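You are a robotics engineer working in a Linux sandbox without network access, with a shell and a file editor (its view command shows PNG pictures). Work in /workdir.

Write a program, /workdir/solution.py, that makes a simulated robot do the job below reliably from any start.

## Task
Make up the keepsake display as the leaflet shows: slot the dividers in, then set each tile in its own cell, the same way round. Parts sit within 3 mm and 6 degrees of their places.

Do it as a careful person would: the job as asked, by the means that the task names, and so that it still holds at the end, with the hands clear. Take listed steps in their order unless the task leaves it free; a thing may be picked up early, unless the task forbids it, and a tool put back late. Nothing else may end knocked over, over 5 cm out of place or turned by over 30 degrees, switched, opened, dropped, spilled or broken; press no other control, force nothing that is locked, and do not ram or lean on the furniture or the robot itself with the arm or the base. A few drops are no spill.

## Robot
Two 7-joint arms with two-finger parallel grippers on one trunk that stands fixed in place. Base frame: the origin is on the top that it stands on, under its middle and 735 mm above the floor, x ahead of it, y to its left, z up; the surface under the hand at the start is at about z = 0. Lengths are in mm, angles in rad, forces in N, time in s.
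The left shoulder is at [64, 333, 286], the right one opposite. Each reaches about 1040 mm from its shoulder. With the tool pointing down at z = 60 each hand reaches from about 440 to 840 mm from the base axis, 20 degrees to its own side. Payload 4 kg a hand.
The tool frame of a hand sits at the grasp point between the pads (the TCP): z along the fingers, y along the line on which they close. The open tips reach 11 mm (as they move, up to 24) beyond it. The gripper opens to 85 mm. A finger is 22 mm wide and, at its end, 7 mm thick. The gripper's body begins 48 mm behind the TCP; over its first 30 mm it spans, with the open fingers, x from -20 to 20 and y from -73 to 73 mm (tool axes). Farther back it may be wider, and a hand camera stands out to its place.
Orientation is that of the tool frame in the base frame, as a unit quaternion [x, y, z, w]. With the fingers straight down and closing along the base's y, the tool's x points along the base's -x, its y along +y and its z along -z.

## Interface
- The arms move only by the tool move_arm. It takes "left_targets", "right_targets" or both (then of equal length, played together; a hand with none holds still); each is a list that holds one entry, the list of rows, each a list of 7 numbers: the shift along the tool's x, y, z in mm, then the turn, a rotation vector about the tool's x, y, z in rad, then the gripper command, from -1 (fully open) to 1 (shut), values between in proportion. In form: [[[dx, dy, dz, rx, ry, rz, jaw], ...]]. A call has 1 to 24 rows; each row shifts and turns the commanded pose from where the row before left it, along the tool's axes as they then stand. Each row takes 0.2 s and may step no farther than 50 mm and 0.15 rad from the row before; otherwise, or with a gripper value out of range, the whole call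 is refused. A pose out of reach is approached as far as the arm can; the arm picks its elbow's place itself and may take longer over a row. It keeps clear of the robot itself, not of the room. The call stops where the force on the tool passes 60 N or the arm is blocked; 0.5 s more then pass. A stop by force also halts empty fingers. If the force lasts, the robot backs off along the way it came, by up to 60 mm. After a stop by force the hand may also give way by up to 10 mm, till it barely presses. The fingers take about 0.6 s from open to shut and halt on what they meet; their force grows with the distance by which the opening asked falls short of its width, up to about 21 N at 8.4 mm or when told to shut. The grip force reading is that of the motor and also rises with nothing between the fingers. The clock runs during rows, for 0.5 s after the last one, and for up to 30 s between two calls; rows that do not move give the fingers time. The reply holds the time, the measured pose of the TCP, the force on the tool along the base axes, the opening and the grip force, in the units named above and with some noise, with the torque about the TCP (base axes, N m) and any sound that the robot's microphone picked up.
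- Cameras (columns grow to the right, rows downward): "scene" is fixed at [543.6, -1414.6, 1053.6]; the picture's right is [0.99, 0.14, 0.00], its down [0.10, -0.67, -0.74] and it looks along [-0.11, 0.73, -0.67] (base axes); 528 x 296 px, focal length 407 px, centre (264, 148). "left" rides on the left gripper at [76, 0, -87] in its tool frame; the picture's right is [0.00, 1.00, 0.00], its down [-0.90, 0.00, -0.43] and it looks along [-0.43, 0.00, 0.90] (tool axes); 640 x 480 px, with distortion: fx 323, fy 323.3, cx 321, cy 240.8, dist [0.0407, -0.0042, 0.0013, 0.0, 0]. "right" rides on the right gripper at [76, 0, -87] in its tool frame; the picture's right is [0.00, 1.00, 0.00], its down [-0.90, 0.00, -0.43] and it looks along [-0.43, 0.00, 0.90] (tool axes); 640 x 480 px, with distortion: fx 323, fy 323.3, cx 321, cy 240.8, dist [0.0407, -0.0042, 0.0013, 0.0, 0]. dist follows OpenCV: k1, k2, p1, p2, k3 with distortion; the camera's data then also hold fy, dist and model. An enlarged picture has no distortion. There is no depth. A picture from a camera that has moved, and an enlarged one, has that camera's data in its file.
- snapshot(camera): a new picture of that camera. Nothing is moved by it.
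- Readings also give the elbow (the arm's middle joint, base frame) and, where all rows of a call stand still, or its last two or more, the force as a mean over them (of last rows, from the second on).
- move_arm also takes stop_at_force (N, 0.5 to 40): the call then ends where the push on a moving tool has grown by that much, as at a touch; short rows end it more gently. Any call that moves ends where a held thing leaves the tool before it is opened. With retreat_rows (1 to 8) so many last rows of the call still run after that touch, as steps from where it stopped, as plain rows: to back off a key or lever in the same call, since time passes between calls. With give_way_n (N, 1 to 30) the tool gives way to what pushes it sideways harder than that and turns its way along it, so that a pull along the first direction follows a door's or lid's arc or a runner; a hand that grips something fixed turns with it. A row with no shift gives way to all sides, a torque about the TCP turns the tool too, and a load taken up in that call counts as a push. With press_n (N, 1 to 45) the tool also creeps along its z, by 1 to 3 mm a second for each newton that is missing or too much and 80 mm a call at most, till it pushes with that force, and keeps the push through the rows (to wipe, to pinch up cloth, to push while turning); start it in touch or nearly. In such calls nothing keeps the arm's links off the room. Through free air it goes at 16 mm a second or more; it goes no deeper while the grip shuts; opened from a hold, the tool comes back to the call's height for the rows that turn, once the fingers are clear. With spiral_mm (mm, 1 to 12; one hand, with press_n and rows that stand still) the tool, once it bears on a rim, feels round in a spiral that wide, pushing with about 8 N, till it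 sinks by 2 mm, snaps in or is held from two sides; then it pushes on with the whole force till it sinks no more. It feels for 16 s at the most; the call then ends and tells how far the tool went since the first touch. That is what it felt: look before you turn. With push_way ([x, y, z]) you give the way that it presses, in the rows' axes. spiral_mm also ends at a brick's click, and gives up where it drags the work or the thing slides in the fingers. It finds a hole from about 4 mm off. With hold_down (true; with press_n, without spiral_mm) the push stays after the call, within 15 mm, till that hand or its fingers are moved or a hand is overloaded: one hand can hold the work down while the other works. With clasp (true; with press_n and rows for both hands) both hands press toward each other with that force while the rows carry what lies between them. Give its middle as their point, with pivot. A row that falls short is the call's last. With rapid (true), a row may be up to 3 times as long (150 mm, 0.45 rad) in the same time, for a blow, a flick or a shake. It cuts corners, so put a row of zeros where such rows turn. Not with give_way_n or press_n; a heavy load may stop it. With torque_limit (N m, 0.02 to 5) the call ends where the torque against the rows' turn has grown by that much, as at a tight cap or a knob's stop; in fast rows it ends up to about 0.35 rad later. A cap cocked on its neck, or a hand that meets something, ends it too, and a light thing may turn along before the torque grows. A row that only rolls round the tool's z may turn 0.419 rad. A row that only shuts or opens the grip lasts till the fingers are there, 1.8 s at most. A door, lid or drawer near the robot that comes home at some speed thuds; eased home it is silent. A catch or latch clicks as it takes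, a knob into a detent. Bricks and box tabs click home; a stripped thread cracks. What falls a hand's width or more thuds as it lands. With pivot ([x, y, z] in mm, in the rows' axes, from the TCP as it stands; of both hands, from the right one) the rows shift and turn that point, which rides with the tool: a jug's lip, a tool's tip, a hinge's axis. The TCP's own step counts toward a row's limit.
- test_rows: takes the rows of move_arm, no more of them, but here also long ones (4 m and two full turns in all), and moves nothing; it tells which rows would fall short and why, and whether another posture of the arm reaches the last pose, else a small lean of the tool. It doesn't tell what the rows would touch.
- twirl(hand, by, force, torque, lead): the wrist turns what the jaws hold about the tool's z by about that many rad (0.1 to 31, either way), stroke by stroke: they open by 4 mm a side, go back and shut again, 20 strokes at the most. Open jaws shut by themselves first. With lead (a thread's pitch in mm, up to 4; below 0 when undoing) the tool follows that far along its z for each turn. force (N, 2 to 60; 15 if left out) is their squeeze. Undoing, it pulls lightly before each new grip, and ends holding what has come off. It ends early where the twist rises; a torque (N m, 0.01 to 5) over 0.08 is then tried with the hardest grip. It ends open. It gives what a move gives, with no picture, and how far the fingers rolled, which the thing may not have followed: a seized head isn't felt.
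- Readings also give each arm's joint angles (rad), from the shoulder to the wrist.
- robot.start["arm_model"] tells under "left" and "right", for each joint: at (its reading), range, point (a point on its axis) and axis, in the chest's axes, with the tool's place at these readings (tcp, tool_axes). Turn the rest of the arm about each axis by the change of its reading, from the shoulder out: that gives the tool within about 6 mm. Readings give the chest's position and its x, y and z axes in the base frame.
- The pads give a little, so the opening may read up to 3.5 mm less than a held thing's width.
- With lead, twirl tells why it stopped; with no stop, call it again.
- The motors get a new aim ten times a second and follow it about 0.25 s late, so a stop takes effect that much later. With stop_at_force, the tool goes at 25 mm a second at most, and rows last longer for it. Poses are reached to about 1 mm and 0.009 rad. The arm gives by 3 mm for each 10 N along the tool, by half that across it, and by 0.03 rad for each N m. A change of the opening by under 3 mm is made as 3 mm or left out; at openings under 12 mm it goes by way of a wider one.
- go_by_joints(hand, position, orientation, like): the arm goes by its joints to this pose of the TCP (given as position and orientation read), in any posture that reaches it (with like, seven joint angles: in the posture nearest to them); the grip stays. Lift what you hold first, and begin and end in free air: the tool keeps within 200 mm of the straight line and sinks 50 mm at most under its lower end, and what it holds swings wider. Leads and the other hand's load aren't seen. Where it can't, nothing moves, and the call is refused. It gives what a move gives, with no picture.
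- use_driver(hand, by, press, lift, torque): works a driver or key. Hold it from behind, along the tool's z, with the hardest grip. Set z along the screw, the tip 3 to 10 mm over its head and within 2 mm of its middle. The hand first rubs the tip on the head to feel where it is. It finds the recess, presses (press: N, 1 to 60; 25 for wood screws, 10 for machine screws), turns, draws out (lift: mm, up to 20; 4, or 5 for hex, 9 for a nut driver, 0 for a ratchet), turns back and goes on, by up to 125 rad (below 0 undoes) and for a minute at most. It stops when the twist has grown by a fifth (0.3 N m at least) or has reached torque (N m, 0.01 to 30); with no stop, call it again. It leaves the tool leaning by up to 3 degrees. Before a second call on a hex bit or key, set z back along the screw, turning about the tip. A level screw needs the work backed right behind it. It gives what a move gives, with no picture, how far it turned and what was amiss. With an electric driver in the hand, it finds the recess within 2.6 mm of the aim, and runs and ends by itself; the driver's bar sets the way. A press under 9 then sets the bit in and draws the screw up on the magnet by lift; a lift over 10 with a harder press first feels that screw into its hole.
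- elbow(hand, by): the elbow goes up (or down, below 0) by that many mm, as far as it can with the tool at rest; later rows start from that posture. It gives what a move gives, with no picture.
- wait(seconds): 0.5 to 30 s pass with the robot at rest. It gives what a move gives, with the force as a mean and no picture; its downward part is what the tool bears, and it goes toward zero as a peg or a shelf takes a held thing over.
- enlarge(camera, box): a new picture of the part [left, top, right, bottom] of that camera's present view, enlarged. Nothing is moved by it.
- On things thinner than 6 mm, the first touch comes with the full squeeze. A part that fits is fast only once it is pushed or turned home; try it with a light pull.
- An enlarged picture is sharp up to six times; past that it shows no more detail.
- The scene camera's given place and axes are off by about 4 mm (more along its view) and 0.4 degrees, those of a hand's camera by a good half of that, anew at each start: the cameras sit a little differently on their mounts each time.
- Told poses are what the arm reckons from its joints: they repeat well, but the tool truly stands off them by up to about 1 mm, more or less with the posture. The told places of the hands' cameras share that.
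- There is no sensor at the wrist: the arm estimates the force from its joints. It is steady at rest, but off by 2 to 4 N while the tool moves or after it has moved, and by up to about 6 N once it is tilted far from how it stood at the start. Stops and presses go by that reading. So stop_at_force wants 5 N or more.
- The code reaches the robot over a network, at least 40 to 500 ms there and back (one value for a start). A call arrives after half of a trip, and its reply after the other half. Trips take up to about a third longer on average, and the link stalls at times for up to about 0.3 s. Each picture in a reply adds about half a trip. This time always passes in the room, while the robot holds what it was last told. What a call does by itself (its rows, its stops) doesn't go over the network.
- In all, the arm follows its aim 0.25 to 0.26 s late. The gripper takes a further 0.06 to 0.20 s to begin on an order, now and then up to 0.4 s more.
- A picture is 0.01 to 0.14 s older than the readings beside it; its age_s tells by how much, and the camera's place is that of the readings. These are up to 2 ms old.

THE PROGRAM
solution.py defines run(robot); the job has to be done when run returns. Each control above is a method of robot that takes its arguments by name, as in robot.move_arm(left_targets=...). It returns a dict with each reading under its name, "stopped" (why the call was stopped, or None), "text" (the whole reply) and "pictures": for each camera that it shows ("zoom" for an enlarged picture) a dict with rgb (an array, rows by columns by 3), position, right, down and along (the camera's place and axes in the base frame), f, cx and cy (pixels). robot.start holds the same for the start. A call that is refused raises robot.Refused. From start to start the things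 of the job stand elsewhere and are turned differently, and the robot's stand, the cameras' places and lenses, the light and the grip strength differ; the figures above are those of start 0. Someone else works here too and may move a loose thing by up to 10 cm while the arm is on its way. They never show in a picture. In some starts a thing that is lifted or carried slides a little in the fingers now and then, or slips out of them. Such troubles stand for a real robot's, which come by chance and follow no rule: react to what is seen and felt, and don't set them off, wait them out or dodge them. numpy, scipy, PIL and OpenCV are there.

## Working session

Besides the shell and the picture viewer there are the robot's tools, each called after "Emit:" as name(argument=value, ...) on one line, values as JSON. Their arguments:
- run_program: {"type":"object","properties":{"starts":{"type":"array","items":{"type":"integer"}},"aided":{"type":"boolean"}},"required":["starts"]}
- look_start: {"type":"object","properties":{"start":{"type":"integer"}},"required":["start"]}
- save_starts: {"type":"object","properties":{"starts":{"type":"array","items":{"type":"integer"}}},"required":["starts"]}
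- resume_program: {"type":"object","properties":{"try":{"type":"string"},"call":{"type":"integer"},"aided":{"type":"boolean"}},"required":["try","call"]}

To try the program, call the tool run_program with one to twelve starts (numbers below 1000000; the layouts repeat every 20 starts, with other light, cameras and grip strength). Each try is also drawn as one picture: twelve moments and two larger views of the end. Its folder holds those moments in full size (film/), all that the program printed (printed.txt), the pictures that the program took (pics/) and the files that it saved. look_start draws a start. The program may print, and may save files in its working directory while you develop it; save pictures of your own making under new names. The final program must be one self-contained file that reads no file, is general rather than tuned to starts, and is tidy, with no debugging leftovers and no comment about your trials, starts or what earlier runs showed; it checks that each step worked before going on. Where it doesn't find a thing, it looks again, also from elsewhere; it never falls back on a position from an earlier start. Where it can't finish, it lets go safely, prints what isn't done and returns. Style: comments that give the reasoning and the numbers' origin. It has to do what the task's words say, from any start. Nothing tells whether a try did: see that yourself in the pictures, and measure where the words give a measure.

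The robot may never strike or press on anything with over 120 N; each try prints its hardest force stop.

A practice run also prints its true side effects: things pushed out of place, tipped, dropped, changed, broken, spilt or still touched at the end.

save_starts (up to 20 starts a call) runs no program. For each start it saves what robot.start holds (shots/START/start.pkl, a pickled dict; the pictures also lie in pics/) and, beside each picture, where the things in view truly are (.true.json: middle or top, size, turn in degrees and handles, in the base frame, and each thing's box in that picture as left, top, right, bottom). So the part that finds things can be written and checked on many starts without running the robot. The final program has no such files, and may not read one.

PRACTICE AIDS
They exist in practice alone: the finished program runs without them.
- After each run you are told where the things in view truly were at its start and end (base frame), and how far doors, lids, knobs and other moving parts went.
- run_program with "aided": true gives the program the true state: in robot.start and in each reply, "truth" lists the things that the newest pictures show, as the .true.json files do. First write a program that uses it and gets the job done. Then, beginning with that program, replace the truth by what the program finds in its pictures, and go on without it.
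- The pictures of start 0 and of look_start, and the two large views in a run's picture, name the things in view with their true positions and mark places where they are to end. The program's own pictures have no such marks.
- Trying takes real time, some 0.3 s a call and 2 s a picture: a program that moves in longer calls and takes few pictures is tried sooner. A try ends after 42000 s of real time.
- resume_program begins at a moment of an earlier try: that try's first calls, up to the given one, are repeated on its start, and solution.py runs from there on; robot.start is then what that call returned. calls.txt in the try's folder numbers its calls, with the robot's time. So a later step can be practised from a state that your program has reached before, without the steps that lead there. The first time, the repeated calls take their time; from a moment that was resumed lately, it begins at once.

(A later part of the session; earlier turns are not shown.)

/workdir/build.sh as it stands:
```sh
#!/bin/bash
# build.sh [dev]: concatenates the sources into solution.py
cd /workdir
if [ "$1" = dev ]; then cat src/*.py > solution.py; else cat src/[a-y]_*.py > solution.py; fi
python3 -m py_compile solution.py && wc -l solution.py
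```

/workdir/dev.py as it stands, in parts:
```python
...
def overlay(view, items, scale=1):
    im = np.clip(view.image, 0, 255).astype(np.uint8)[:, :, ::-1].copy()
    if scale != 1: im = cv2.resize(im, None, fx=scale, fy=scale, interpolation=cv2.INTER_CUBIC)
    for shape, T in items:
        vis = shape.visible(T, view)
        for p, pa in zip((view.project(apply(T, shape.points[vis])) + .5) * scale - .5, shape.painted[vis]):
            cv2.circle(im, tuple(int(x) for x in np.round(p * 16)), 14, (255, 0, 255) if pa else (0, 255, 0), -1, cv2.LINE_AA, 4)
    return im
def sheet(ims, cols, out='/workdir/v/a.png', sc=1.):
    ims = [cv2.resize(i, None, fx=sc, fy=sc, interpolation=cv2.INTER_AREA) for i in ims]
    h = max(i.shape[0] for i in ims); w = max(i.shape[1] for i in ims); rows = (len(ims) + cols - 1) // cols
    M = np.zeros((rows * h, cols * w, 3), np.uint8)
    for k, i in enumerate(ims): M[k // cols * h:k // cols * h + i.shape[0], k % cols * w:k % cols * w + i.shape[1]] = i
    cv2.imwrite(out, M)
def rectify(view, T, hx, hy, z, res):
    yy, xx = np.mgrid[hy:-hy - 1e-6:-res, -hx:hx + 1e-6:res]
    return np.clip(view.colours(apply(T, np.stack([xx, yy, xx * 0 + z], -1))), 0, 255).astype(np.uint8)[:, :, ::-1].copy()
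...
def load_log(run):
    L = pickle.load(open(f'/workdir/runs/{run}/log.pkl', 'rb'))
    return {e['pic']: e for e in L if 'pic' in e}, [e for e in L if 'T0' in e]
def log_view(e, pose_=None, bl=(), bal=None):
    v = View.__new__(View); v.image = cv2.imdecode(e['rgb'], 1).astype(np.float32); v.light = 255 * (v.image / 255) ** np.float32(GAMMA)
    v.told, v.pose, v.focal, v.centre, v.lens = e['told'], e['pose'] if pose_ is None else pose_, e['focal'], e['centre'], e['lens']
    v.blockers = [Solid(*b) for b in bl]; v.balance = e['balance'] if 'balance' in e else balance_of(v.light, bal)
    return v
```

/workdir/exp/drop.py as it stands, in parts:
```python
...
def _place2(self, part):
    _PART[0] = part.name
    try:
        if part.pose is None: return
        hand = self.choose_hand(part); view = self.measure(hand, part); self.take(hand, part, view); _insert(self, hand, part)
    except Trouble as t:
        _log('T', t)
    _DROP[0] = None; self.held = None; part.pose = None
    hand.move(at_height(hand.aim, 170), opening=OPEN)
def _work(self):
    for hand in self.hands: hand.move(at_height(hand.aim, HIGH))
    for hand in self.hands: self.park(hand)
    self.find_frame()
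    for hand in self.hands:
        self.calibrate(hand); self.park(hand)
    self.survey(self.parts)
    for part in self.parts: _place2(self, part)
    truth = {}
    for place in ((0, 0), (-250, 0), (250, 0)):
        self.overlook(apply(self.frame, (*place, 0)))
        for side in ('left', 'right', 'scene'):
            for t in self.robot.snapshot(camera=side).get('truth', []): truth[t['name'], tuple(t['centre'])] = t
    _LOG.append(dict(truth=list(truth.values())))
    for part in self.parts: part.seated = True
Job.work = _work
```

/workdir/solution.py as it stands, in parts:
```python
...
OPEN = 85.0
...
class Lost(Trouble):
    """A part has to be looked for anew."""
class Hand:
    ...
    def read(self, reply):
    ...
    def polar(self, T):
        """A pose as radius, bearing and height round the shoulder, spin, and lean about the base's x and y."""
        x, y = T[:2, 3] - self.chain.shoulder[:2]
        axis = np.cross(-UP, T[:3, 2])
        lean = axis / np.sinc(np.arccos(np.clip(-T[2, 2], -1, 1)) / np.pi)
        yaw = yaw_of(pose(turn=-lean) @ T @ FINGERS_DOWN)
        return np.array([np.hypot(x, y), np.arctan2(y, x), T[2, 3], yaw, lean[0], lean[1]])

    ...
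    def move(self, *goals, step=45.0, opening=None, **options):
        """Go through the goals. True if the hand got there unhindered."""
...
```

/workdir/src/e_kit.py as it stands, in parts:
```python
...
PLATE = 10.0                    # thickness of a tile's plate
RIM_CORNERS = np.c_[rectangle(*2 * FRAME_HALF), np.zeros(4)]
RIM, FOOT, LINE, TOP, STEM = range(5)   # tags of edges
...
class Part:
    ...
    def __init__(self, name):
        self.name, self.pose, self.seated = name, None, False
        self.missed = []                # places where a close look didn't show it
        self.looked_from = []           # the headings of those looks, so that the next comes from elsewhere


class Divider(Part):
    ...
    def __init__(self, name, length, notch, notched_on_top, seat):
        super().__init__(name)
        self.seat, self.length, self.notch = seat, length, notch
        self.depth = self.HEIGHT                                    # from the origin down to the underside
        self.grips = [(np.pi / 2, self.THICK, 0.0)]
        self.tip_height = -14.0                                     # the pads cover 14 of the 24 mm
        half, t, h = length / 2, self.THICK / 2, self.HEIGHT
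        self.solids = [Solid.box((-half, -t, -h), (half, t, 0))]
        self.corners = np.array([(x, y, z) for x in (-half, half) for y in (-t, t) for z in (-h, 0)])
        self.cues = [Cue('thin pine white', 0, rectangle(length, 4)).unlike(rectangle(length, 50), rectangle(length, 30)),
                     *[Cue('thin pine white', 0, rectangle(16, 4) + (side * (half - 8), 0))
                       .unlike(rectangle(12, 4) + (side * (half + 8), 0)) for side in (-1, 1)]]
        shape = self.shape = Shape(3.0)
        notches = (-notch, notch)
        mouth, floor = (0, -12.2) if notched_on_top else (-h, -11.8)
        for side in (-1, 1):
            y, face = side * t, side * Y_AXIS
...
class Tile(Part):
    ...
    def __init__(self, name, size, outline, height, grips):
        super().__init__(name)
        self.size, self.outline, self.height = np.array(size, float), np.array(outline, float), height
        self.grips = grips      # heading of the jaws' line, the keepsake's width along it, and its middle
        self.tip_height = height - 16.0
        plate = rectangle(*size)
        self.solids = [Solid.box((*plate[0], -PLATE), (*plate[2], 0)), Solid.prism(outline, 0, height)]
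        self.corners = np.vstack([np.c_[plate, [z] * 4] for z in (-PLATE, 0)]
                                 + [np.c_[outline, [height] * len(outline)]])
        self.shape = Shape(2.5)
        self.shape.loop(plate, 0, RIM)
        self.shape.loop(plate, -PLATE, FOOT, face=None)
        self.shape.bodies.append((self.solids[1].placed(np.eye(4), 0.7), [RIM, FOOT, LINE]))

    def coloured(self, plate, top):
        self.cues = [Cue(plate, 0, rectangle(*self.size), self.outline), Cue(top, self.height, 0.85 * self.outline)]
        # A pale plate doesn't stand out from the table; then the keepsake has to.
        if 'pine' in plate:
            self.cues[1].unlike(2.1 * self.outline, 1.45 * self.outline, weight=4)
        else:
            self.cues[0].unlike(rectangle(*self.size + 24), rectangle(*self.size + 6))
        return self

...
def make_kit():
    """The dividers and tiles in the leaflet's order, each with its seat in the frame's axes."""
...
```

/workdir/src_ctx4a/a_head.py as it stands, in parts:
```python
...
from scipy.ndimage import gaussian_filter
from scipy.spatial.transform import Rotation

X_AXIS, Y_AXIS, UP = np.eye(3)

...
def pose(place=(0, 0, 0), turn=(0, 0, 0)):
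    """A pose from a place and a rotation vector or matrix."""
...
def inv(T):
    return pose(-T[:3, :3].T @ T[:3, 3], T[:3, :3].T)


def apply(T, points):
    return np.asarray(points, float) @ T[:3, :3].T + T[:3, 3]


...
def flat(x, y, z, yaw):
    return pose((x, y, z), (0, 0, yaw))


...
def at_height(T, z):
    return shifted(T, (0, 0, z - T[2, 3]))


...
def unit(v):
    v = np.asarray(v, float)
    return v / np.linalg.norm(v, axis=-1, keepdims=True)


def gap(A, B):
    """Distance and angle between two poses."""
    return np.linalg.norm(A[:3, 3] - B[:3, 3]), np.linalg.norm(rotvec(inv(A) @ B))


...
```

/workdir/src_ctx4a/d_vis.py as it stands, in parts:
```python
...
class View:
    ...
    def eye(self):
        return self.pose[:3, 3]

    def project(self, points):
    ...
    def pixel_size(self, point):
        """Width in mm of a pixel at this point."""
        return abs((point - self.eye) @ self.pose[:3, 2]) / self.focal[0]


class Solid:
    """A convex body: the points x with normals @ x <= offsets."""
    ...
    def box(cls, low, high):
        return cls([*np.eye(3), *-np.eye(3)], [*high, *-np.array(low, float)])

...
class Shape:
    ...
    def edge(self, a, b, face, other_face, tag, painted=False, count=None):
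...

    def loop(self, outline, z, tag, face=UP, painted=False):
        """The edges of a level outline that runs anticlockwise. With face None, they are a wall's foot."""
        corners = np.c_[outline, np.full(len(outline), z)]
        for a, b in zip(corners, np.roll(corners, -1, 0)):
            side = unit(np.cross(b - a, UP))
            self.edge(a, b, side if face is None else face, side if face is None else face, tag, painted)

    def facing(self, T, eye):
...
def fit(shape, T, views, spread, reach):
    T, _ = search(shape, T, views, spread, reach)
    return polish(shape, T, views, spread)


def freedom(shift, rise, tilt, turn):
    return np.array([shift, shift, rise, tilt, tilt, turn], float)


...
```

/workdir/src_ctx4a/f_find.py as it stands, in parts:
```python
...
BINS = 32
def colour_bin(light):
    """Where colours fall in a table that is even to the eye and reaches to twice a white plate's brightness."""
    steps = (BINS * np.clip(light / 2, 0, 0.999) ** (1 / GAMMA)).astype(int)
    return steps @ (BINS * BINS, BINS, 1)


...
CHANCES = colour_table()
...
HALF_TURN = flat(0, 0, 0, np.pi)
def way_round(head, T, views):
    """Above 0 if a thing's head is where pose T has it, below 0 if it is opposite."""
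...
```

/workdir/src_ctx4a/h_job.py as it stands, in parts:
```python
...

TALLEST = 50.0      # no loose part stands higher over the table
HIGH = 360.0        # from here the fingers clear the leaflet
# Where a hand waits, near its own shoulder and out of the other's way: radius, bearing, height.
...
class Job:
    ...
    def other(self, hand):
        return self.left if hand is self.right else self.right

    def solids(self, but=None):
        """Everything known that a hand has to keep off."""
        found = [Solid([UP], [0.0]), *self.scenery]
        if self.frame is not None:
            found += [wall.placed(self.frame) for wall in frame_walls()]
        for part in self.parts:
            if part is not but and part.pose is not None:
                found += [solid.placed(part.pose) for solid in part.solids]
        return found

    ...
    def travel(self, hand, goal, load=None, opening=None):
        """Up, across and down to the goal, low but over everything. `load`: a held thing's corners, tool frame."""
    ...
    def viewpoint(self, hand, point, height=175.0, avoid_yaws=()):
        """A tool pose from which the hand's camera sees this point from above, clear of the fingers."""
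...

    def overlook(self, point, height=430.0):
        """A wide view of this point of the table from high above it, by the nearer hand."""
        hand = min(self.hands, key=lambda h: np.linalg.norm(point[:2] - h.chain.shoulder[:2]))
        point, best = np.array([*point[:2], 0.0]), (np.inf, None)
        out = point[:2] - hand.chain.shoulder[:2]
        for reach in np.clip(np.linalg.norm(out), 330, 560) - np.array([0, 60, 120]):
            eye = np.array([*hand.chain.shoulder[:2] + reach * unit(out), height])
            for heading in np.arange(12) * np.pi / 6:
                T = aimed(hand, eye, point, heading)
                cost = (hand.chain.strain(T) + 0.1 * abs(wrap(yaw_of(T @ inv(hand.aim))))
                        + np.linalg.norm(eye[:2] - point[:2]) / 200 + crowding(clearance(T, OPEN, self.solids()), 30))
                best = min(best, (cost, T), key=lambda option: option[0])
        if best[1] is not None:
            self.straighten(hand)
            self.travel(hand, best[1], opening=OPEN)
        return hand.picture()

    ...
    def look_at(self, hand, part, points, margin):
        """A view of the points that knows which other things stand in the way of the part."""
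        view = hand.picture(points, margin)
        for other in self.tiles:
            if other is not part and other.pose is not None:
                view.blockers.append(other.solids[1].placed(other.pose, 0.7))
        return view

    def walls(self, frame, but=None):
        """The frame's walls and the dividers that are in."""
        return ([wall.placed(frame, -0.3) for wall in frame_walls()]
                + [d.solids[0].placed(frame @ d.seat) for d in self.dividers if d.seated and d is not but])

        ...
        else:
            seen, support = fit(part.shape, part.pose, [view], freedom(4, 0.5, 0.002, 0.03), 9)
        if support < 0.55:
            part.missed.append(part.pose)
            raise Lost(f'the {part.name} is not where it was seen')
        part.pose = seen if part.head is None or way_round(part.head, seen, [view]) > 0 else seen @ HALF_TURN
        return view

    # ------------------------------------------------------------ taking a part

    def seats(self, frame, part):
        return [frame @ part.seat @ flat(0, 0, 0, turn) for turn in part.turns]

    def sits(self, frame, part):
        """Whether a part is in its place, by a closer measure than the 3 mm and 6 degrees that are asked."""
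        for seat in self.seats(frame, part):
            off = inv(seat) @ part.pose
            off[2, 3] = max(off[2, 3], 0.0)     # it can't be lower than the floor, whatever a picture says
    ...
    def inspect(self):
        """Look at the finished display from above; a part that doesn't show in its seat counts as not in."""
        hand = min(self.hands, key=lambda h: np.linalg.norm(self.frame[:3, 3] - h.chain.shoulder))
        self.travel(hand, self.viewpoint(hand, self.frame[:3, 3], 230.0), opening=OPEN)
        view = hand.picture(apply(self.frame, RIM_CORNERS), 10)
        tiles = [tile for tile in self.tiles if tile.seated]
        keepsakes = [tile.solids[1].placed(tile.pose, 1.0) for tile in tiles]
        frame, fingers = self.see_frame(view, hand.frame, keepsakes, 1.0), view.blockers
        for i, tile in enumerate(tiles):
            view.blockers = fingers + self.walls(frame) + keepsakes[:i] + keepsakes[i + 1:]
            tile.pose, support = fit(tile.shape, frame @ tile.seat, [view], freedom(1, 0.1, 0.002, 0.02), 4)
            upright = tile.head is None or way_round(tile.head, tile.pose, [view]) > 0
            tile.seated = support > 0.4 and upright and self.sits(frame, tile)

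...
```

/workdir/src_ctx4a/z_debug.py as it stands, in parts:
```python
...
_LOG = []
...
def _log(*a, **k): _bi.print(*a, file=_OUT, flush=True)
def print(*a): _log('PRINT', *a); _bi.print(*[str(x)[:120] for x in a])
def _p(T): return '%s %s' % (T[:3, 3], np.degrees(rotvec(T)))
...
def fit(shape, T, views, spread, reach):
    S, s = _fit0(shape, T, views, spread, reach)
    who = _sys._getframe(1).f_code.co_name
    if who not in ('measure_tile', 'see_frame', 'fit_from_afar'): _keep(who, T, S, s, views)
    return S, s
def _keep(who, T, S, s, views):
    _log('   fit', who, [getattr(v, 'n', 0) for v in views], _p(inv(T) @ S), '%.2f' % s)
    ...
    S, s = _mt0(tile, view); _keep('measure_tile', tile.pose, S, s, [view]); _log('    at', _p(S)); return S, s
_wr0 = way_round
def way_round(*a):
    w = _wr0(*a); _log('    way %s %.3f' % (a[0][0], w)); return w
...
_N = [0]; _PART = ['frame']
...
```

Emit:
run_program(starts=[0,7,8,13], aided=true)

```text
start 0: the program ran to its end; ended at 404 s after 223 calls; force stops 0; side effects: none; picture: runs/015_start0/film.png
truly, at the start (base frame, mm): long divider middle [110.0, -187.0, 21.0], turned -45.0 degrees; long divider middle [159.0, -138.0, 21.0], turned -45.0 degrees; short divider middle [209.0, -88.0, 21.0], turned -45.0 degrees; short divider middle [258.0, -39.0, 21.0], turned -45.0 degrees; cotton reel tile middle [361.0, -486.0, 28.0], turned 106.0 degrees; wooden house tile middle [663.0, -426.0, 26.0], turned 29.0 degrees; thimble tile middle [694.0, -494.0, 27.0], turned -40.0 degrees; wooden star tile middle [573.0, -361.0, 26.0], turned -45.0 degrees; holiday photo tile middle [436.0, -597.0, 24.0], turned -16.0 degrees; wooden heart tile middle [563.0, -700.0, 26.0], turned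 -135.0 degrees; paper rose tile middle [694.0, -616.0, 21.0], turned 55.0 degrees; toy block tile middle [802.0, -493.0, 24.0], turned -48.0 degrees; party cork tile middle [513.0, -488.0, 29.0], turned -6.0 degrees; keepsake display leaflet middle [575.0, -111.0, 133.0], turned -45.0 degrees; keepsake frame middle [385.0, -301.0, 24.0], turned -45.0 degrees; project board middle [385.0, -301.0, 10.0], turned -45.0 degrees
truly, at the end (base frame, mm): long divider middle [161.0, -232.0, 31.0], turned -45.0 degrees; long divider middle [247.0, -215.0, 31.0], turned -47.0 degrees; short divider middle [228.0, -88.0, 19.0], turned -47.0 degrees; short divider middle [309.0, -146.0, 11.0], turned 15.0 degrees; cotton reel tile middle [362.0, -463.0, 27.0], turned 143.0 degrees; wooden house tile middle [471.0, -244.0, 49.0], turned 6.0 degrees; thimble tile middle [694.0, -495.0, 27.0], turned -40.0 degrees; wooden star tile middle [462.0, -311.0, 41.0], turned -45.0 degrees; holiday photo tile middle [447.0, -487.0, 26.0], turned -24.0 degrees; wooden heart tile middle [552.0, -575.0, 26.0], turned -109.0 degrees; paper rose tile middle [692.0, -598.0, 24.0], turned 49.0 degrees; toy block tile middle [573.0, -381.0, 26.0], turned -144.0 degrees; party cork tile middle [483.0, -447.0, 33.0], turned -15.0 degrees
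The display is made up.

start 7: the program ran to its end; ended at 410 s after 225 calls; force stops 0; side effects: none; picture: runs/015_start7/film.png
truly, at the start (base frame, mm): long divider middle [110.0, -187.0, 21.0], turned -45.0 degrees; long divider middle [159.0, -138.0, 21.0], turned -45.0 degrees; short divider middle [209.0, -88.0, 21.0], turned -45.0 degrees; short divider middle [258.0, -39.0, 21.0], turned -45.0 degrees; cotton reel tile middle [556.0, -630.0, 28.0], turned 46.0 degrees; wooden house tile middle [658.0, -408.0, 26.0], turned 122.0 degrees; thimble tile middle [717.0, -577.0, 25.0], turned -19.0 degrees; wooden star tile middle [540.0, -392.0, 26.0], turned 161.0 degrees; holiday photo tile middle [431.0, -590.0, 24.0], turned -149.0 degrees; wooden heart tile middle [333.0, -497.0, 23.0], turned -128.0 degrees; paper rose tile middle [735.0, -465.0, 26.0], turned -119.0 degrees; toy block tile middle [593.0, -524.0, 26.0], turned 133.0 degrees; party cork tile middle [473.0, -431.0, 29.0], turned 140.0 degrees; keepsake display leaflet middle [605.0, -137.0, 133.0], turned -45.0 degrees; keepsake frame middle [385.0, -301.0, 24.0], turned -45.0 degrees; project board middle [385.0, -301.0, 10.0], turned -45.0 degrees
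truly, at the end (base frame, mm): long divider middle [168.0, -202.0, 11.0], turned -53.0 degrees; long divider middle [237.0, -242.0, 32.0], turned -41.0 degrees; short divider middle [270.0, -159.0, 11.0], turned -4.0 degrees; short divider middle [402.0, -168.0, 33.0], turned -98.0 degrees; cotton reel tile middle [558.0, -579.0, 28.0], turned 72.0 degrees; wooden house tile middle [655.0, -408.0, 26.0], turned 122.0 degrees; thimble tile middle [594.0, -394.0, 33.0], turned -33.0 degrees; wooden star tile middle [512.0, -382.0, 30.0], turned -143.0 degrees; holiday photo tile middle [439.0, -563.0, 26.0], turned -142.0 degrees; wooden heart tile middle [363.0, -465.0, 26.0], turned -108.0 degrees; paper rose tile middle [571.0, -358.0, 32.0], turned -89.0 degrees; toy block tile middle [461.0, -470.0, 27.0], turned 62.0 degrees; party cork tile middle [474.0, -424.0, 26.0], turned 56.0 degrees
The display is made up.

start 8: the program ran to its end; ended at 430 s after 205 calls; force stops 0; side effects: none; picture: runs/015_start8/film.png
truly, at the start (base frame, mm): long divider middle [110.0, -187.0, 21.0], turned -45.0 degrees; long divider middle [159.0, -138.0, 21.0], turned -45.0 degrees; short divider middle [209.0, -88.0, 21.0], turned -45.0 degrees; short divider middle [258.0, -39.0, 21.0], turned -45.0 degrees; cotton reel tile middle [491.0, -522.0, 28.0], turned 70.0 degrees; wooden house tile middle [747.0, -542.0, 25.0], turned -25.0 degrees; thimble tile middle [706.0, -418.0, 27.0], turned -40.0 degrees; wooden star tile middle [573.0, -361.0, 26.0], turned -45.0 degrees; holiday photo tile middle [494.0, -646.0, 25.0], turned 161.0 degrees; wooden heart tile middle [596.0, -702.0, 24.0], turned -166.0 degrees; paper rose tile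 middle [785.0, -458.0, 23.0], turned -103.0 degrees; toy block tile middle [610.0, -472.0, 26.0], turned -144.0 degrees; party cork tile middle [509.0, -424.0, 29.0], turned -45.0 degrees; keepsake display leaflet middle [575.0, -111.0, 133.0], turned -45.0 degrees; keepsake frame middle [385.0, -301.0, 24.0], turned -45.0 degrees; project board middle [385.0, -301.0, 10.0], turned -45.0 degrees
truly, at the end (base frame, mm): long divider middle [157.0, -210.0, 16.0], turned -42.0 degrees; long divider middle [230.0, -238.0, 30.0], turned -44.0 degrees; short divider middle [270.0, -171.0, 16.0], turned -7.0 degrees; short divider middle [386.0, -197.0, 50.0], turned 152.0 degrees; cotton reel tile middle [492.0, -516.0, 28.0], turned 72.0 degrees; wooden house tile middle [748.0, -542.0, 25.0], turned -26.0 degrees; thimble tile middle [565.0, -325.0, 45.0], turned -27.0 degrees; wooden star tile middle [573.0, -361.0, 26.0], turned -45.0 degrees; holiday photo tile middle [505.0, -565.0, 32.0], turned -166.0 degrees; wooden heart tile middle [591.0, -681.0, 26.0], turned -160.0 degrees; paper rose tile middle [663.0, -392.0, 26.0], turned -97.0 degrees; toy block tile middle [549.0, -426.0, 35.0], turned -90.0 degrees; party cork tile middle [509.0, -424.0, 29.0], turned -45.0 degrees
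The display is made up.

start 13: the program ran to its end; ended at 377 s after 220 calls; force stops 0; side effects: none; picture: runs/015_start13/film.png
truly, at the start (base frame, mm): long divider middle [110.0, -187.0, 21.0], turned -45.0 degrees; long divider middle [159.0, -138.0, 21.0], turned -45.0 degrees; short divider middle [209.0, -88.0, 21.0], turned -45.0 degrees; short divider middle [258.0, -39.0, 21.0], turned -45.0 degrees; cotton reel tile middle [357.0, -569.0, 19.0], turned 163.0 degrees; wooden house tile middle [586.0, -491.0, 26.0], turned 21.0 degrees; thimble tile middle [634.0, -601.0, 27.0], turned 158.0 degrees; wooden star tile middle [460.0, -467.0, 26.0], turned 136.0 degrees; holiday photo tile middle [484.0, -566.0, 26.0], turned -45.0 degrees; wooden heart tile middle [561.0, -663.0, 26.0], turned -31.0 degrees; paper rose tile middle [684.0, -508.0, 26.0], turned 92.0 degrees; toy block tile middle [701.0, -371.0, 24.0], turned 93.0 degrees; party cork tile middle [542.0, -356.0, 29.0], turned 55.0 degrees; keepsake display leaflet middle [575.0, -111.0, 133.0], turned -45.0 degrees; keepsake frame middle [385.0, -301.0, 24.0], turned -45.0 degrees; project board middle [385.0, -301.0, 10.0], turned -45.0 degrees
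truly, at the end (base frame, mm): long divider middle [178.0, -205.0, 11.0], turned -53.0 degrees; long divider middle [235.0, -228.0, 41.0], turned -46.0 degrees; short divider middle [269.0, -178.0, 21.0], turned -6.0 degrees; short divider middle [405.0, -163.0, 31.0], turned -87.0 degrees; cotton reel tile middle [357.0, -569.0, 19.0], turned 163.0 degrees; wooden house tile middle [585.0, -490.0, 26.0], turned 21.0 degrees; thimble tile middle [547.0, -391.0, 27.0], turned 146.0 degrees; wooden star tile middle [445.0, -406.0, 47.0], turned -158.0 degrees; holiday photo tile middle [484.0, -545.0, 26.0], turned -46.0 degrees; wooden heart tile middle [552.0, -557.0, 31.0], turned -34.0 degrees; paper rose tile middle [483.0, -387.0, 28.0], turned 175.0 degrees; toy block tile middle [641.0, -368.0, 26.0], turned 96.0 degrees; party cork tile middle [470.0, -353.0, 67.0], turned 99.0 degrees
The display is made up.
```

```bash
cd /workdir && ./build.sh dev && cat > s23.py <<'EOF'
from dev import *
ims=[]
for s in (0,7,8,13):
    run=f'015_start{s}'; L=pickle.load(open(f'runs/{run}/log.pkl','rb')); tr=[e for e in L if 'truth' in e][0]['truth']
    dr=[l.split()[-2] for l in open(f'runs/{run}/log.txt') if l.startswith('DROP')]
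    print(s,dr,[(t['name'].replace(' tile','').split()[-1][:5],t['tilt']) for t in tr if 'tile' in t['name'] or 'divider' in t['name']])
    pics,fits=load_log(run); n=max(pics)
    for k in (n-1,n): ims.append(overlay(log_view(pics[k]),[])[20:400,40:600])
sheet(ims[:4],2); sheet(ims[4:],2,'v/b.png')
EOF
python3 s23.py
```

```text
1699 solution.py
0 ['3', '3', '8', '1', '6', '5', '0', '4', '4', '4', '2', '13', '2'] [('divid', 0), ('divid', 90), ('divid', 65), ('divid', 90), ('reel', 110), ('house', 41), ('thimb', 0), ('star', 27), ('photo', 0), ('heart', 0), ('rose', 22), ('block', 0), ('cork', 15)]
7 ['2', '4', '6', '7', '4', '0', '7', '6', '2', '4', '5', '3', '11'] [('divid', 90), ('divid', 89), ('divid', 90), ('divid', 102), ('reel', 0), ('house', 0), ('thimb', 16), ('star', 117), ('photo', 0), ('heart', 0), ('rose', 14), ('block', 113), ('cork', 113)]
8 ['2', '4', '6', '21', '1', '0', '4', '6', '2', '5', '5'] [('divid', 63), ('divid', 90), ('divid', 63), ('divid', 0), ('reel', 0), ('house', 12), ('thimb', 47), ('star', 0), ('photo', 14), ('heart', 0), ('rose', 0), ('block', 33), ('cork', 0)]
13 ['2', '4', '6', '7', '1', '0', '6', '7', '1', '3', '8', '3', '5'] [('divid', 90), ('divid', 11), ('divid', 25), ('divid', 105), ('reel', 0), ('house', 0), ('thimb', 0), ('star', 48), ('photo', 0), ('heart', 13), ('rose', 120), ('block', 0), ('cork', 39)]
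```

View /workdir/v/a.png

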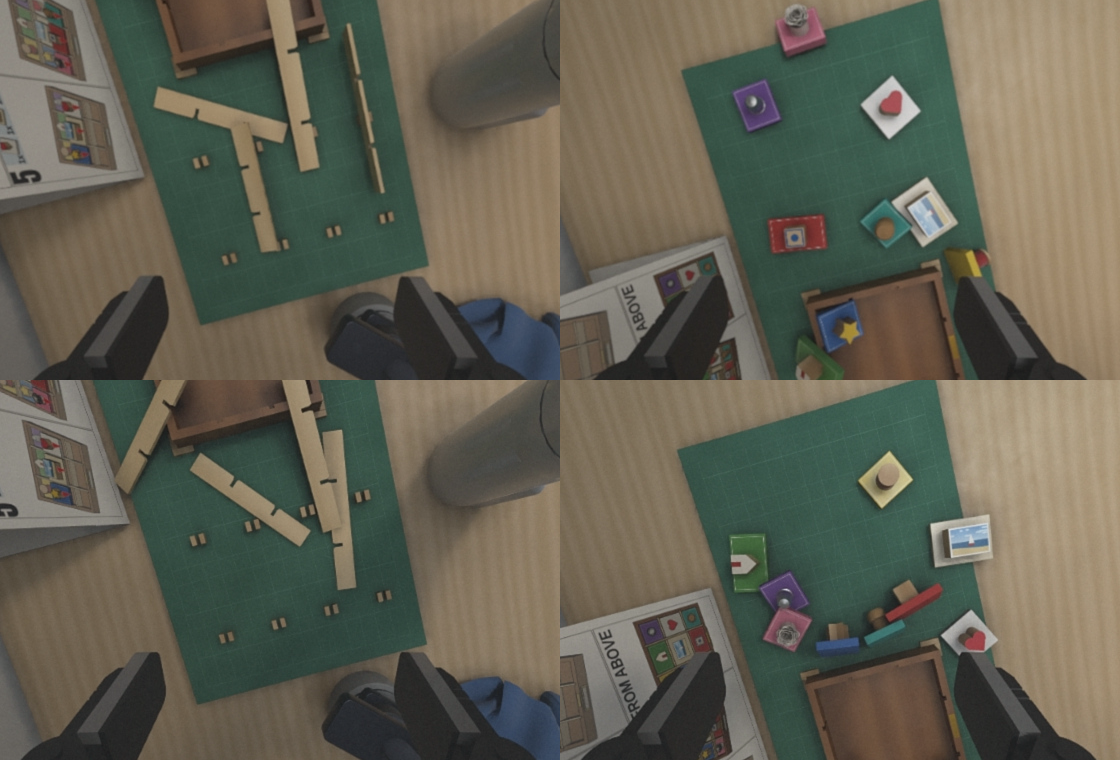

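View /workdir/v/b.png

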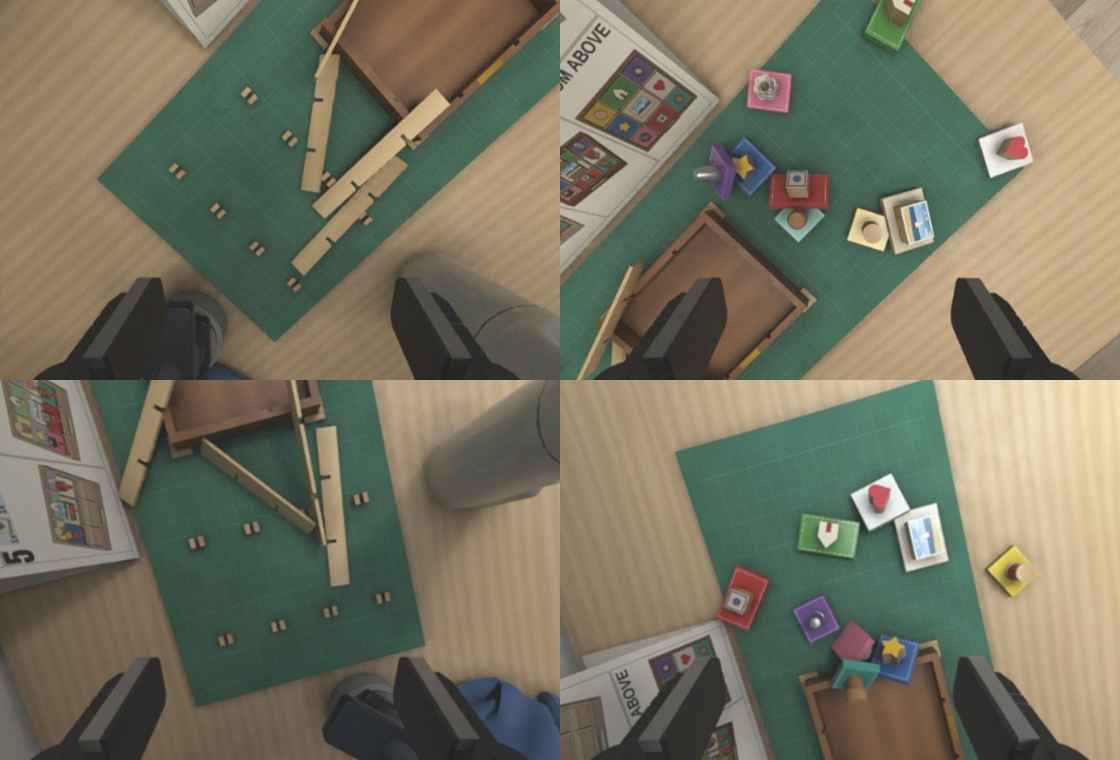

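```bash
cd /workdir
cat > s24.py <<'EOF'
from dev import *
F=flat(385.3,-300.5,0,-np.pi/4)
pics,fits=load_log('014_start108'); ims=[]
ns=[f['n'][0] for f in fits if f['who'] in('measure','take') and 'divider' in f['part']]
print(ns,[ (apply(inv(F),f['T'][:3,3])).round(1) for f in fits if f['who']=='take' and 'divider' in f['part']])
for n in ns[-2:]:
    v=log_view(pics[n]); im=rectify(v,F@pose((-275,60,0)),100,70,21,.3125)
    for u in range(-360,-180,20): x=int((u+375)/.3125); cv2.line(im,(x,0),(x,12),(255,255,255)); cv2.putText(im,str(u),(x-16,26),0,.35,(255,255,255))
    for w in range(0,130,20): y=int((130-w)/.3125); cv2.line(im,(0,y),(12,y),(255,255,255)); cv2.putText(im,str(w),(14,y+4),0,.35,(255,255,255))
    ims.append(im)
sheet(ims,2)
EOF
python3 s24.py
```

```text
[14, 15, 24, 25, 34, 35, 44, 45] [array([-275.6,  -45.2,   32.9]), array([-275.2, -115.1,   32.8]), array([-275.6,   24.8,   32.6]), array([-275. ,   95.8,   33.1])]
```

View /workdir/v/a.png

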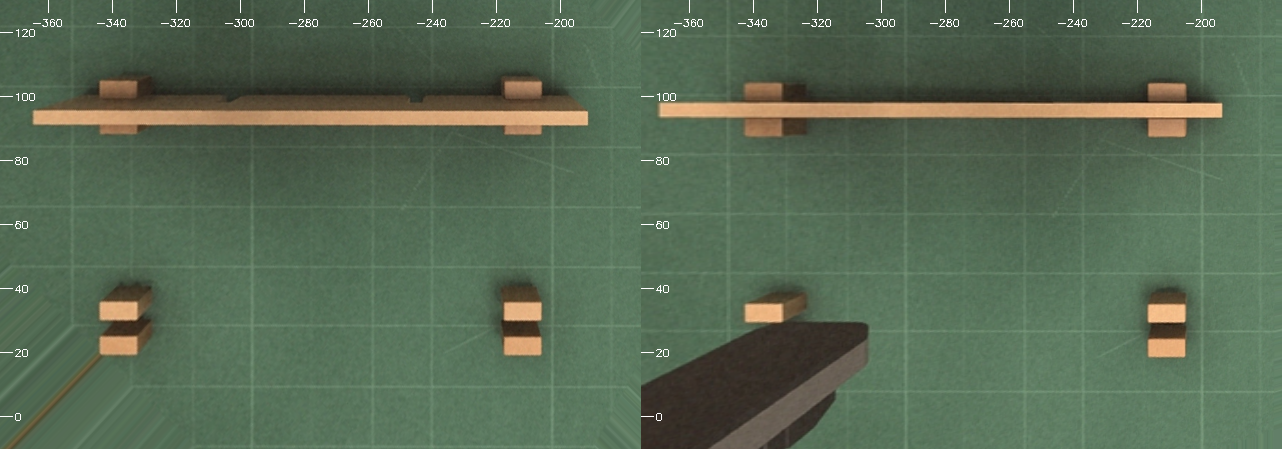

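```bash
cd /workdir && python3 - <<'EOF'
import re
def sub(p, *pairs):
    s=open(p).read()
    for a,b in pairs:
        assert s.count(a)==1,(p,a,s.count(a)); s=s.replace(a,b)
    open(p,'w').write(s)

# ---- shapes: edges that show from any side
sub('src/d_vis.py',
('''    def loop(self, outline, z, tag, face=UP, painted=False):
        """The edges of a level outline that runs anticlockwise. With face None, they are a wall's foot."""
        corners = np.c_[outline, np.full(len(outline), z)]
        for a, b in zip(corners, np.roll(corners, -1, 0)):
            side = unit(np.cross(b - a, UP))
            self.edge(a, b, side if face is None else face, side if face is None else face, tag, painted)
''','''    def loop(self, outline, z, tag, face=UP, walled=False, painted=False):
        """The edges of a level outline that runs anticlockwise. If walled, they also show from the side."""
        corners = np.c_[outline, np.full(len(outline), z)]
        for a, b in zip(corners, np.roll(corners, -1, 0)):
            self.edge(a, b, face, unit(np.cross(b - a, UP)) if walled else face, tag, painted)
'''))
sub('src/e_kit.py',
('''        self.shape.loop(plate, 0, RIM)
        self.shape.loop(plate, -PLATE, FOOT, face=None)
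''','''        self.shape.loop(plate, 0, RIM, walled=True)
        self.shape.loop(plate, -PLATE, FOOT, -UP, walled=True)
'''),
('''        self.looked_from = []           # the headings of those looks, so that the next comes from elsewhere
''','''        self.looked_from = []           # the headings of those looks, so that the next comes from elsewhere
        self.upset = False              # it has fallen, so it may lie any way up
'''),
('''        self.corners = np.array([(x, y, z) for x in (-half, half)''','''        self.boxes, self.colours = [((-half, -t, -h), (half, t, 0))], ('pine', '')
        self.lookalikes = [np.eye(4), pose((0, 0, -h), (np.pi, 0, 0))]
        # It comes standing in two pairs of blocks.
        self.holders = [Solid.box((x - 6, -8.5, -h), (x + 6, 8.5, -12)) for x in (18 - half, half - 18)]
        self.corners = np.array([(x, y, z) for x in (-half, half)'''),
('''        self.corners = np.vstack([np.c_[plate, [z] * 4]''','''        self.boxes = [((*plate[0], -PLATE), (*plate[2], 0)),
                      ((*0.85 * self.outline.min(0), 0), (*0.85 * self.outline.max(0), height))]
        self.lookalikes = [flat(0, 0, 0, quarter * np.pi / 2) for quarter in range(4)]
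        self.corners = np.vstack([np.c_[plate, [z] * 4]'''),
('''    def coloured(self, plate, top):
''','''    def coloured(self, plate, top):
        self.colours = plate, top + ' brown pine'       # most keepsakes have bare wooden sides
'''))
open('src/f_find.py','a').write('''

# ---------------------------------------------------------------- finding a part that lies any way up

class Cover:
    """Scores poses of a part by the area that they cover in some pictures: plus if it has its colours, else minus."""

    def __init__(self, part, views, near, others):
        self.views, self.random, self.maps = views, np.random.default_rng(0), []
        low, high = np.array(part.boxes[0])
        self.middle, self.half = (low + high) / 2, (high - low) / 2
        self.corners = part.corners - self.middle
        # Patches strewn evenly over its boxes: each has a place, and a normal as long as its area.
        patches = [self.strew(*np.array(box) - self.middle, 120 // (1 + 2 * i)) for i, box in enumerate(part.boxes)]
        self.points, self.normals = map(np.vstack, zip(*patches))
        self.box = np.concatenate([[i] * len(points) for i, (points, _) in enumerate(patches)])
        for view in views:
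            bins = colour_bin(view.light * view.balance)
            body, top = [sum((CHANCES[name] for name in set(names.split())), np.zeros(BINS ** 3, np.float32))[bins]
                         for names in part.colours]
            # An area much broader than the part, such as the table, doesn't count as its colour.
            broad = round((2.6 * np.sort(self.half)[1] + 15) / view.pixel_size(near))
            body = cv2.morphologyEx(body, cv2.MORPH_TOPHAT, np.ones((broad, broad)))
            # A plate and its keepsake may hide each other, and known things may hide both: that counts neither way.
            gain = 2 * np.dstack([np.maximum(body, top / 2), np.maximum(top, body / 2)]) - 1
            for corners in others:
                cv2.fillConvexPoly(gain, cv2.convexHull(view.project(corners).astype(np.int32)), (0, 0))
            self.maps.append(gain)

    def strew(self, low, high, count):
        areas = np.prod(high - low) / (high - low)
        share, *shares = qmc.Halton(4, scramble=False).random(count).T
        face = np.searchsorted(np.cumsum([*areas, *areas]) / (2 * areas.sum()), share)
        normals = np.vstack([np.eye(3), -np.eye(3)])[face]
        shares = np.where(normals == 0, np.transpose(shares), normals > 0)
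        return low + shares * (high - low), normals * 2 * areas.sum() / count

    def score(self, places, axes):
        points = (places[:, None] + self.points @ axes.transpose(0, 2, 1)).astype(np.float32)
        total = 0
        for view, gain in zip(self.views, self.maps):
            areas = np.maximum(np.einsum('nj,njk->nk', unit(view.eye - places), axes) @ self.normals.T, 0)
            gains = cv2.remap(gain, view.project(points).astype(np.float32), None, cv2.INTER_LINEAR)
            total += (areas * np.where(self.box, gains[..., 1], gains[..., 0])).sum(1)
        # It can neither sink into the table nor hang over the tallest thing on it.
        lowest = (places[:, 2:] + axes[:, 2] @ self.corners.T).min(1)
        return total / len(self.views) - 100 * np.abs(lowest - np.clip(lowest, 0, TALLEST))

    def best(self, near, reach):
        """The best poses round this point, as (score, pose): many random ones climb, and the worse drop out."""
        random = self.random
        places = random.uniform((*near[:2] - reach, 5), (*near[:2] + reach, 60), (200, 150, 3))
        colour = sum(cv2.remap(cv2.blur(gain[..., 0], (int(14 / view.pixel_size(near)) + 1,) * 2),
                               view.project(places).astype(np.float32), None, cv2.INTER_LINEAR)
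                     for view, gain in zip(self.views, self.maps))
        places = np.repeat(places.reshape(-1, 3)[np.argsort(-colour.ravel())[:500]], 16, 0)
        # A long thing lies with its length about level.
        squat = self.half[0] < 2 * self.half[1]
        angles = random.uniform(-np.pi, np.pi, (len(places), 4)) * (1, 0.08, 1, squat)
        axes = (Rotation.from_euler('ZYX', angles[:, :3]) * Rotation.from_rotvec(angles[:, 3:] * UP)).as_matrix()
        scores, levers = self.score(places, axes), np.sqrt(self.half @ self.half - self.half ** 2)
        for kept, step in zip(np.geomspace(200, 16, 14).astype(int), np.geomspace(6, 0.8, 14)):
            best, tries = np.argsort(-scores)[:kept], 2400 // kept
            jolts = step * random.standard_normal((2, kept * tries, 3))
            jolts[:, ::tries] = 0
            places = np.repeat(places[best], tries, 0) + jolts[0]
            axes = np.repeat(axes[best], tries, 0) @ Rotation.from_rotvec(jolts[1] / levers).as_matrix()
            scores = self.score(places, axes)
            best = scores.reshape(kept, tries).argmax(1) + tries * np.arange(kept)
            places, axes, scores = places[best], axes[best], scores[best]
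        return [(scores[i], pose(places[i], axes[i]) @ pose(-self.middle)) for i in np.argsort(-scores)]


def measure_fallen(part, views, guesses):
    """The pose that the edges bear out best, of the guesses and their lookalikes, and the share borne out."""
    tried, best = [], (guesses[0][1], 0.0)
    turn = 3 / np.abs(part.corners).max()
    for score, guess in guesses:
        if score > 0.8 * guesses[0][0] and all(np.dot(gap(guess, other), (1, 20)) > 4 for other in tried):
            for seed in (guess @ lookalike for lookalike in part.lookalikes):
                tried.append(seed)
                found = fit(part.shape, seed, views, freedom(2.5, 2.5, 0.12, turn), 7)
                best = max(best, fit(part.shape, found[0], views, freedom(1.5, 1.5, 0.06, turn / 2), 4), found,
                           key=lambda option: option[1])
    return best
''')
sub('src/a_head.py',("from scipy.spatial.transform import Rotation\n","from scipy.spatial.transform import Rotation\nfrom scipy.stats import qmc\n"))
sub('src/h_job.py',("TALLEST = 50.0      # no loose part stands higher over the table\n",""))
sub('src/e_kit.py',("RIM_CORNERS =","TALLEST = 50.0                  # no loose part stands higher over the table\nRIM_CORNERS ="))
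sub('src/h_job.py',
('''    def overlook(self, point, height=430.0):
        """A wide view of this point of the table from high above it, by the nearer hand."""
        hand = min(self.hands, key=lambda h: np.linalg.norm(point[:2] - h.chain.shoulder[:2]))
''','''    def overlook(self, point, height=430.0):
        """A wide view of this point of the table from high above it, by the nearer hand."""
        hand = self.nearer(point)
'''),
('''    def solids(self, but=None):
''','''    def nearer(self, point):
        return min(self.hands, key=lambda hand: np.linalg.norm(point - hand.chain.shoulder))

    def solids(self, but=None):
'''),
("        hand = min(self.hands, key=lambda h: np.linalg.norm(self.frame[:3, 3] - h.chain.shoulder))\n","        hand = self.nearer(self.frame[:3, 3])\n"),
('''    # ------------------------------------------------------------ taking a part
''','''    def hunt(self, part, near):
        """Look from several sides for a part that lies any way up round this point. Returns the close views."""
        others = [apply(other.pose, other.corners) for other in self.parts if other.pose is not None]
        hand, views, yaws = self.nearer(near), [self.overlook(near)], []
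        guesses = Cover(part, views, near, others).best(near, 170)
        for _ in range(3):
            corners = apply(guesses[0][1], part.corners)
            middle = corners.mean(0)
            T = self.viewpoint(hand, middle, 210.0, yaws)
            yaws.append(hand.polar(T)[3])
            self.travel(hand, T, opening=OPEN)
            views.append(self.look_at(hand, part, corners, 40))
            views[-1].blockers += self.walls(hand.frame, part)
            guesses = Cover(part, views, middle, others).best(middle, 70)
        seen, support = measure_fallen(part, views[1:], guesses)
        if support < 0.45:
            part.upset = False
            raise Lost(f'the {part.name} does not lie where it fell')
        part.pose = seen if part.head is None or way_round(part.head, seen, views[1:]) >= 0 else seen @ HALF_TURN
        return views[1:]

    # ------------------------------------------------------------ taking a part
'''))
sub('src/z_debug.py',("'fit_from_afar')","'fit_from_afar', 'measure_fallen')"),
("_wr0 = way_round\n","""_mf0 = measure_fallen
def measure_fallen(part, views, guesses):
    S, s = _mf0(part, views, guesses); _keep('measure_fallen', guesses[0][1], S, s, views); _log('    at', _p(S), 'tilt %.0f' % np.degrees(np.arccos(S[2, 2])), 'cover', [int(g[0]) for g in guesses[::3]]); return S, s
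_hunt0 = Job.hunt
def _hunt(self, part, near):
    _LOG.append(dict(hunt=part.name, near=near, first=_N[0] + 1, others=[apply(o.pose, o.corners) for o in self.parts if o.pose is not None]))
    return _hunt0(self, part, near)
Job.hunt = _hunt
_wr0 = way_round
"""))
s=open('exp/drop.py').read()
s=s.replace("""    hand.move(at_height(hand.aim, 170), opening=OPEN)
""","""    near = hand.now[:3, 3] * (1, 1, 0)
    hand.move(at_height(hand.aim, 170), opening=OPEN)
    try: self.hunt(part, near)
    except Trouble as t: _log('T', t)
    tr = self.robot.snapshot(camera=self.nearer(near).side).get('truth', [])
    key = part.name if isinstance(part, Divider) else part.name.split()[-1]
    for t in tr:
        if key in t['name']: _log('TRUE', t['name'], t['centre'], t['yaw'], t['tilt'])
    _LOG.append(dict(truth=tr, part=part.name))
""")
s=s[:s.index("    truth = {}\n")]+s[s.index("    for part in self.parts: part.seated"):]
open('exp/drop.py','w').write(s)
EOF
./build.sh dev && cat exp/drop.py >> solution.py && cat > s25.py <<'EOF'
from dev import *
d,t=make_kit(); kit={p.name:p for p in d+t}
pics,fits=load_log('015_start7'); n=max(pics); F=flat(385,-301,38,-np.pi/4)
ims=[]
for k,name,u in((n-1,'short divider',-200),(n,'star',180)):
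    v=log_view(pics[k]); t0=time.time(); near=apply(F,(u,0,-38)); g=Cover(kit[name],[v],near,[]).best(near,170); print([int(x[0]) for x in g],time.time()-t0)
    T,s=measure_fallen(kit[name],[v],g); print(s,time.time()-t0); ims.append(overlay(v,[(kit[name].shape,T)]))
sheet(ims,2)
EOF
python3 s25.py
```

```text
1825 solution.py
[3879, 3866, 3854, 3854, 3843, 3836, 3836, 3831, 3830, 3829, 3828, 3825, 3821, 3820, 3816, 3813] 0.38907527923583984
0.7533726267343067 1.4274981021881104
[1386, 1371, 1360, 1330, 1321, 1316, 1306, 1303, 1303, 1301, 1291, 1284, 1273, 1266, 1261, 1254] 0.427001953125
0.3800510755114115 3.444154977798462
```

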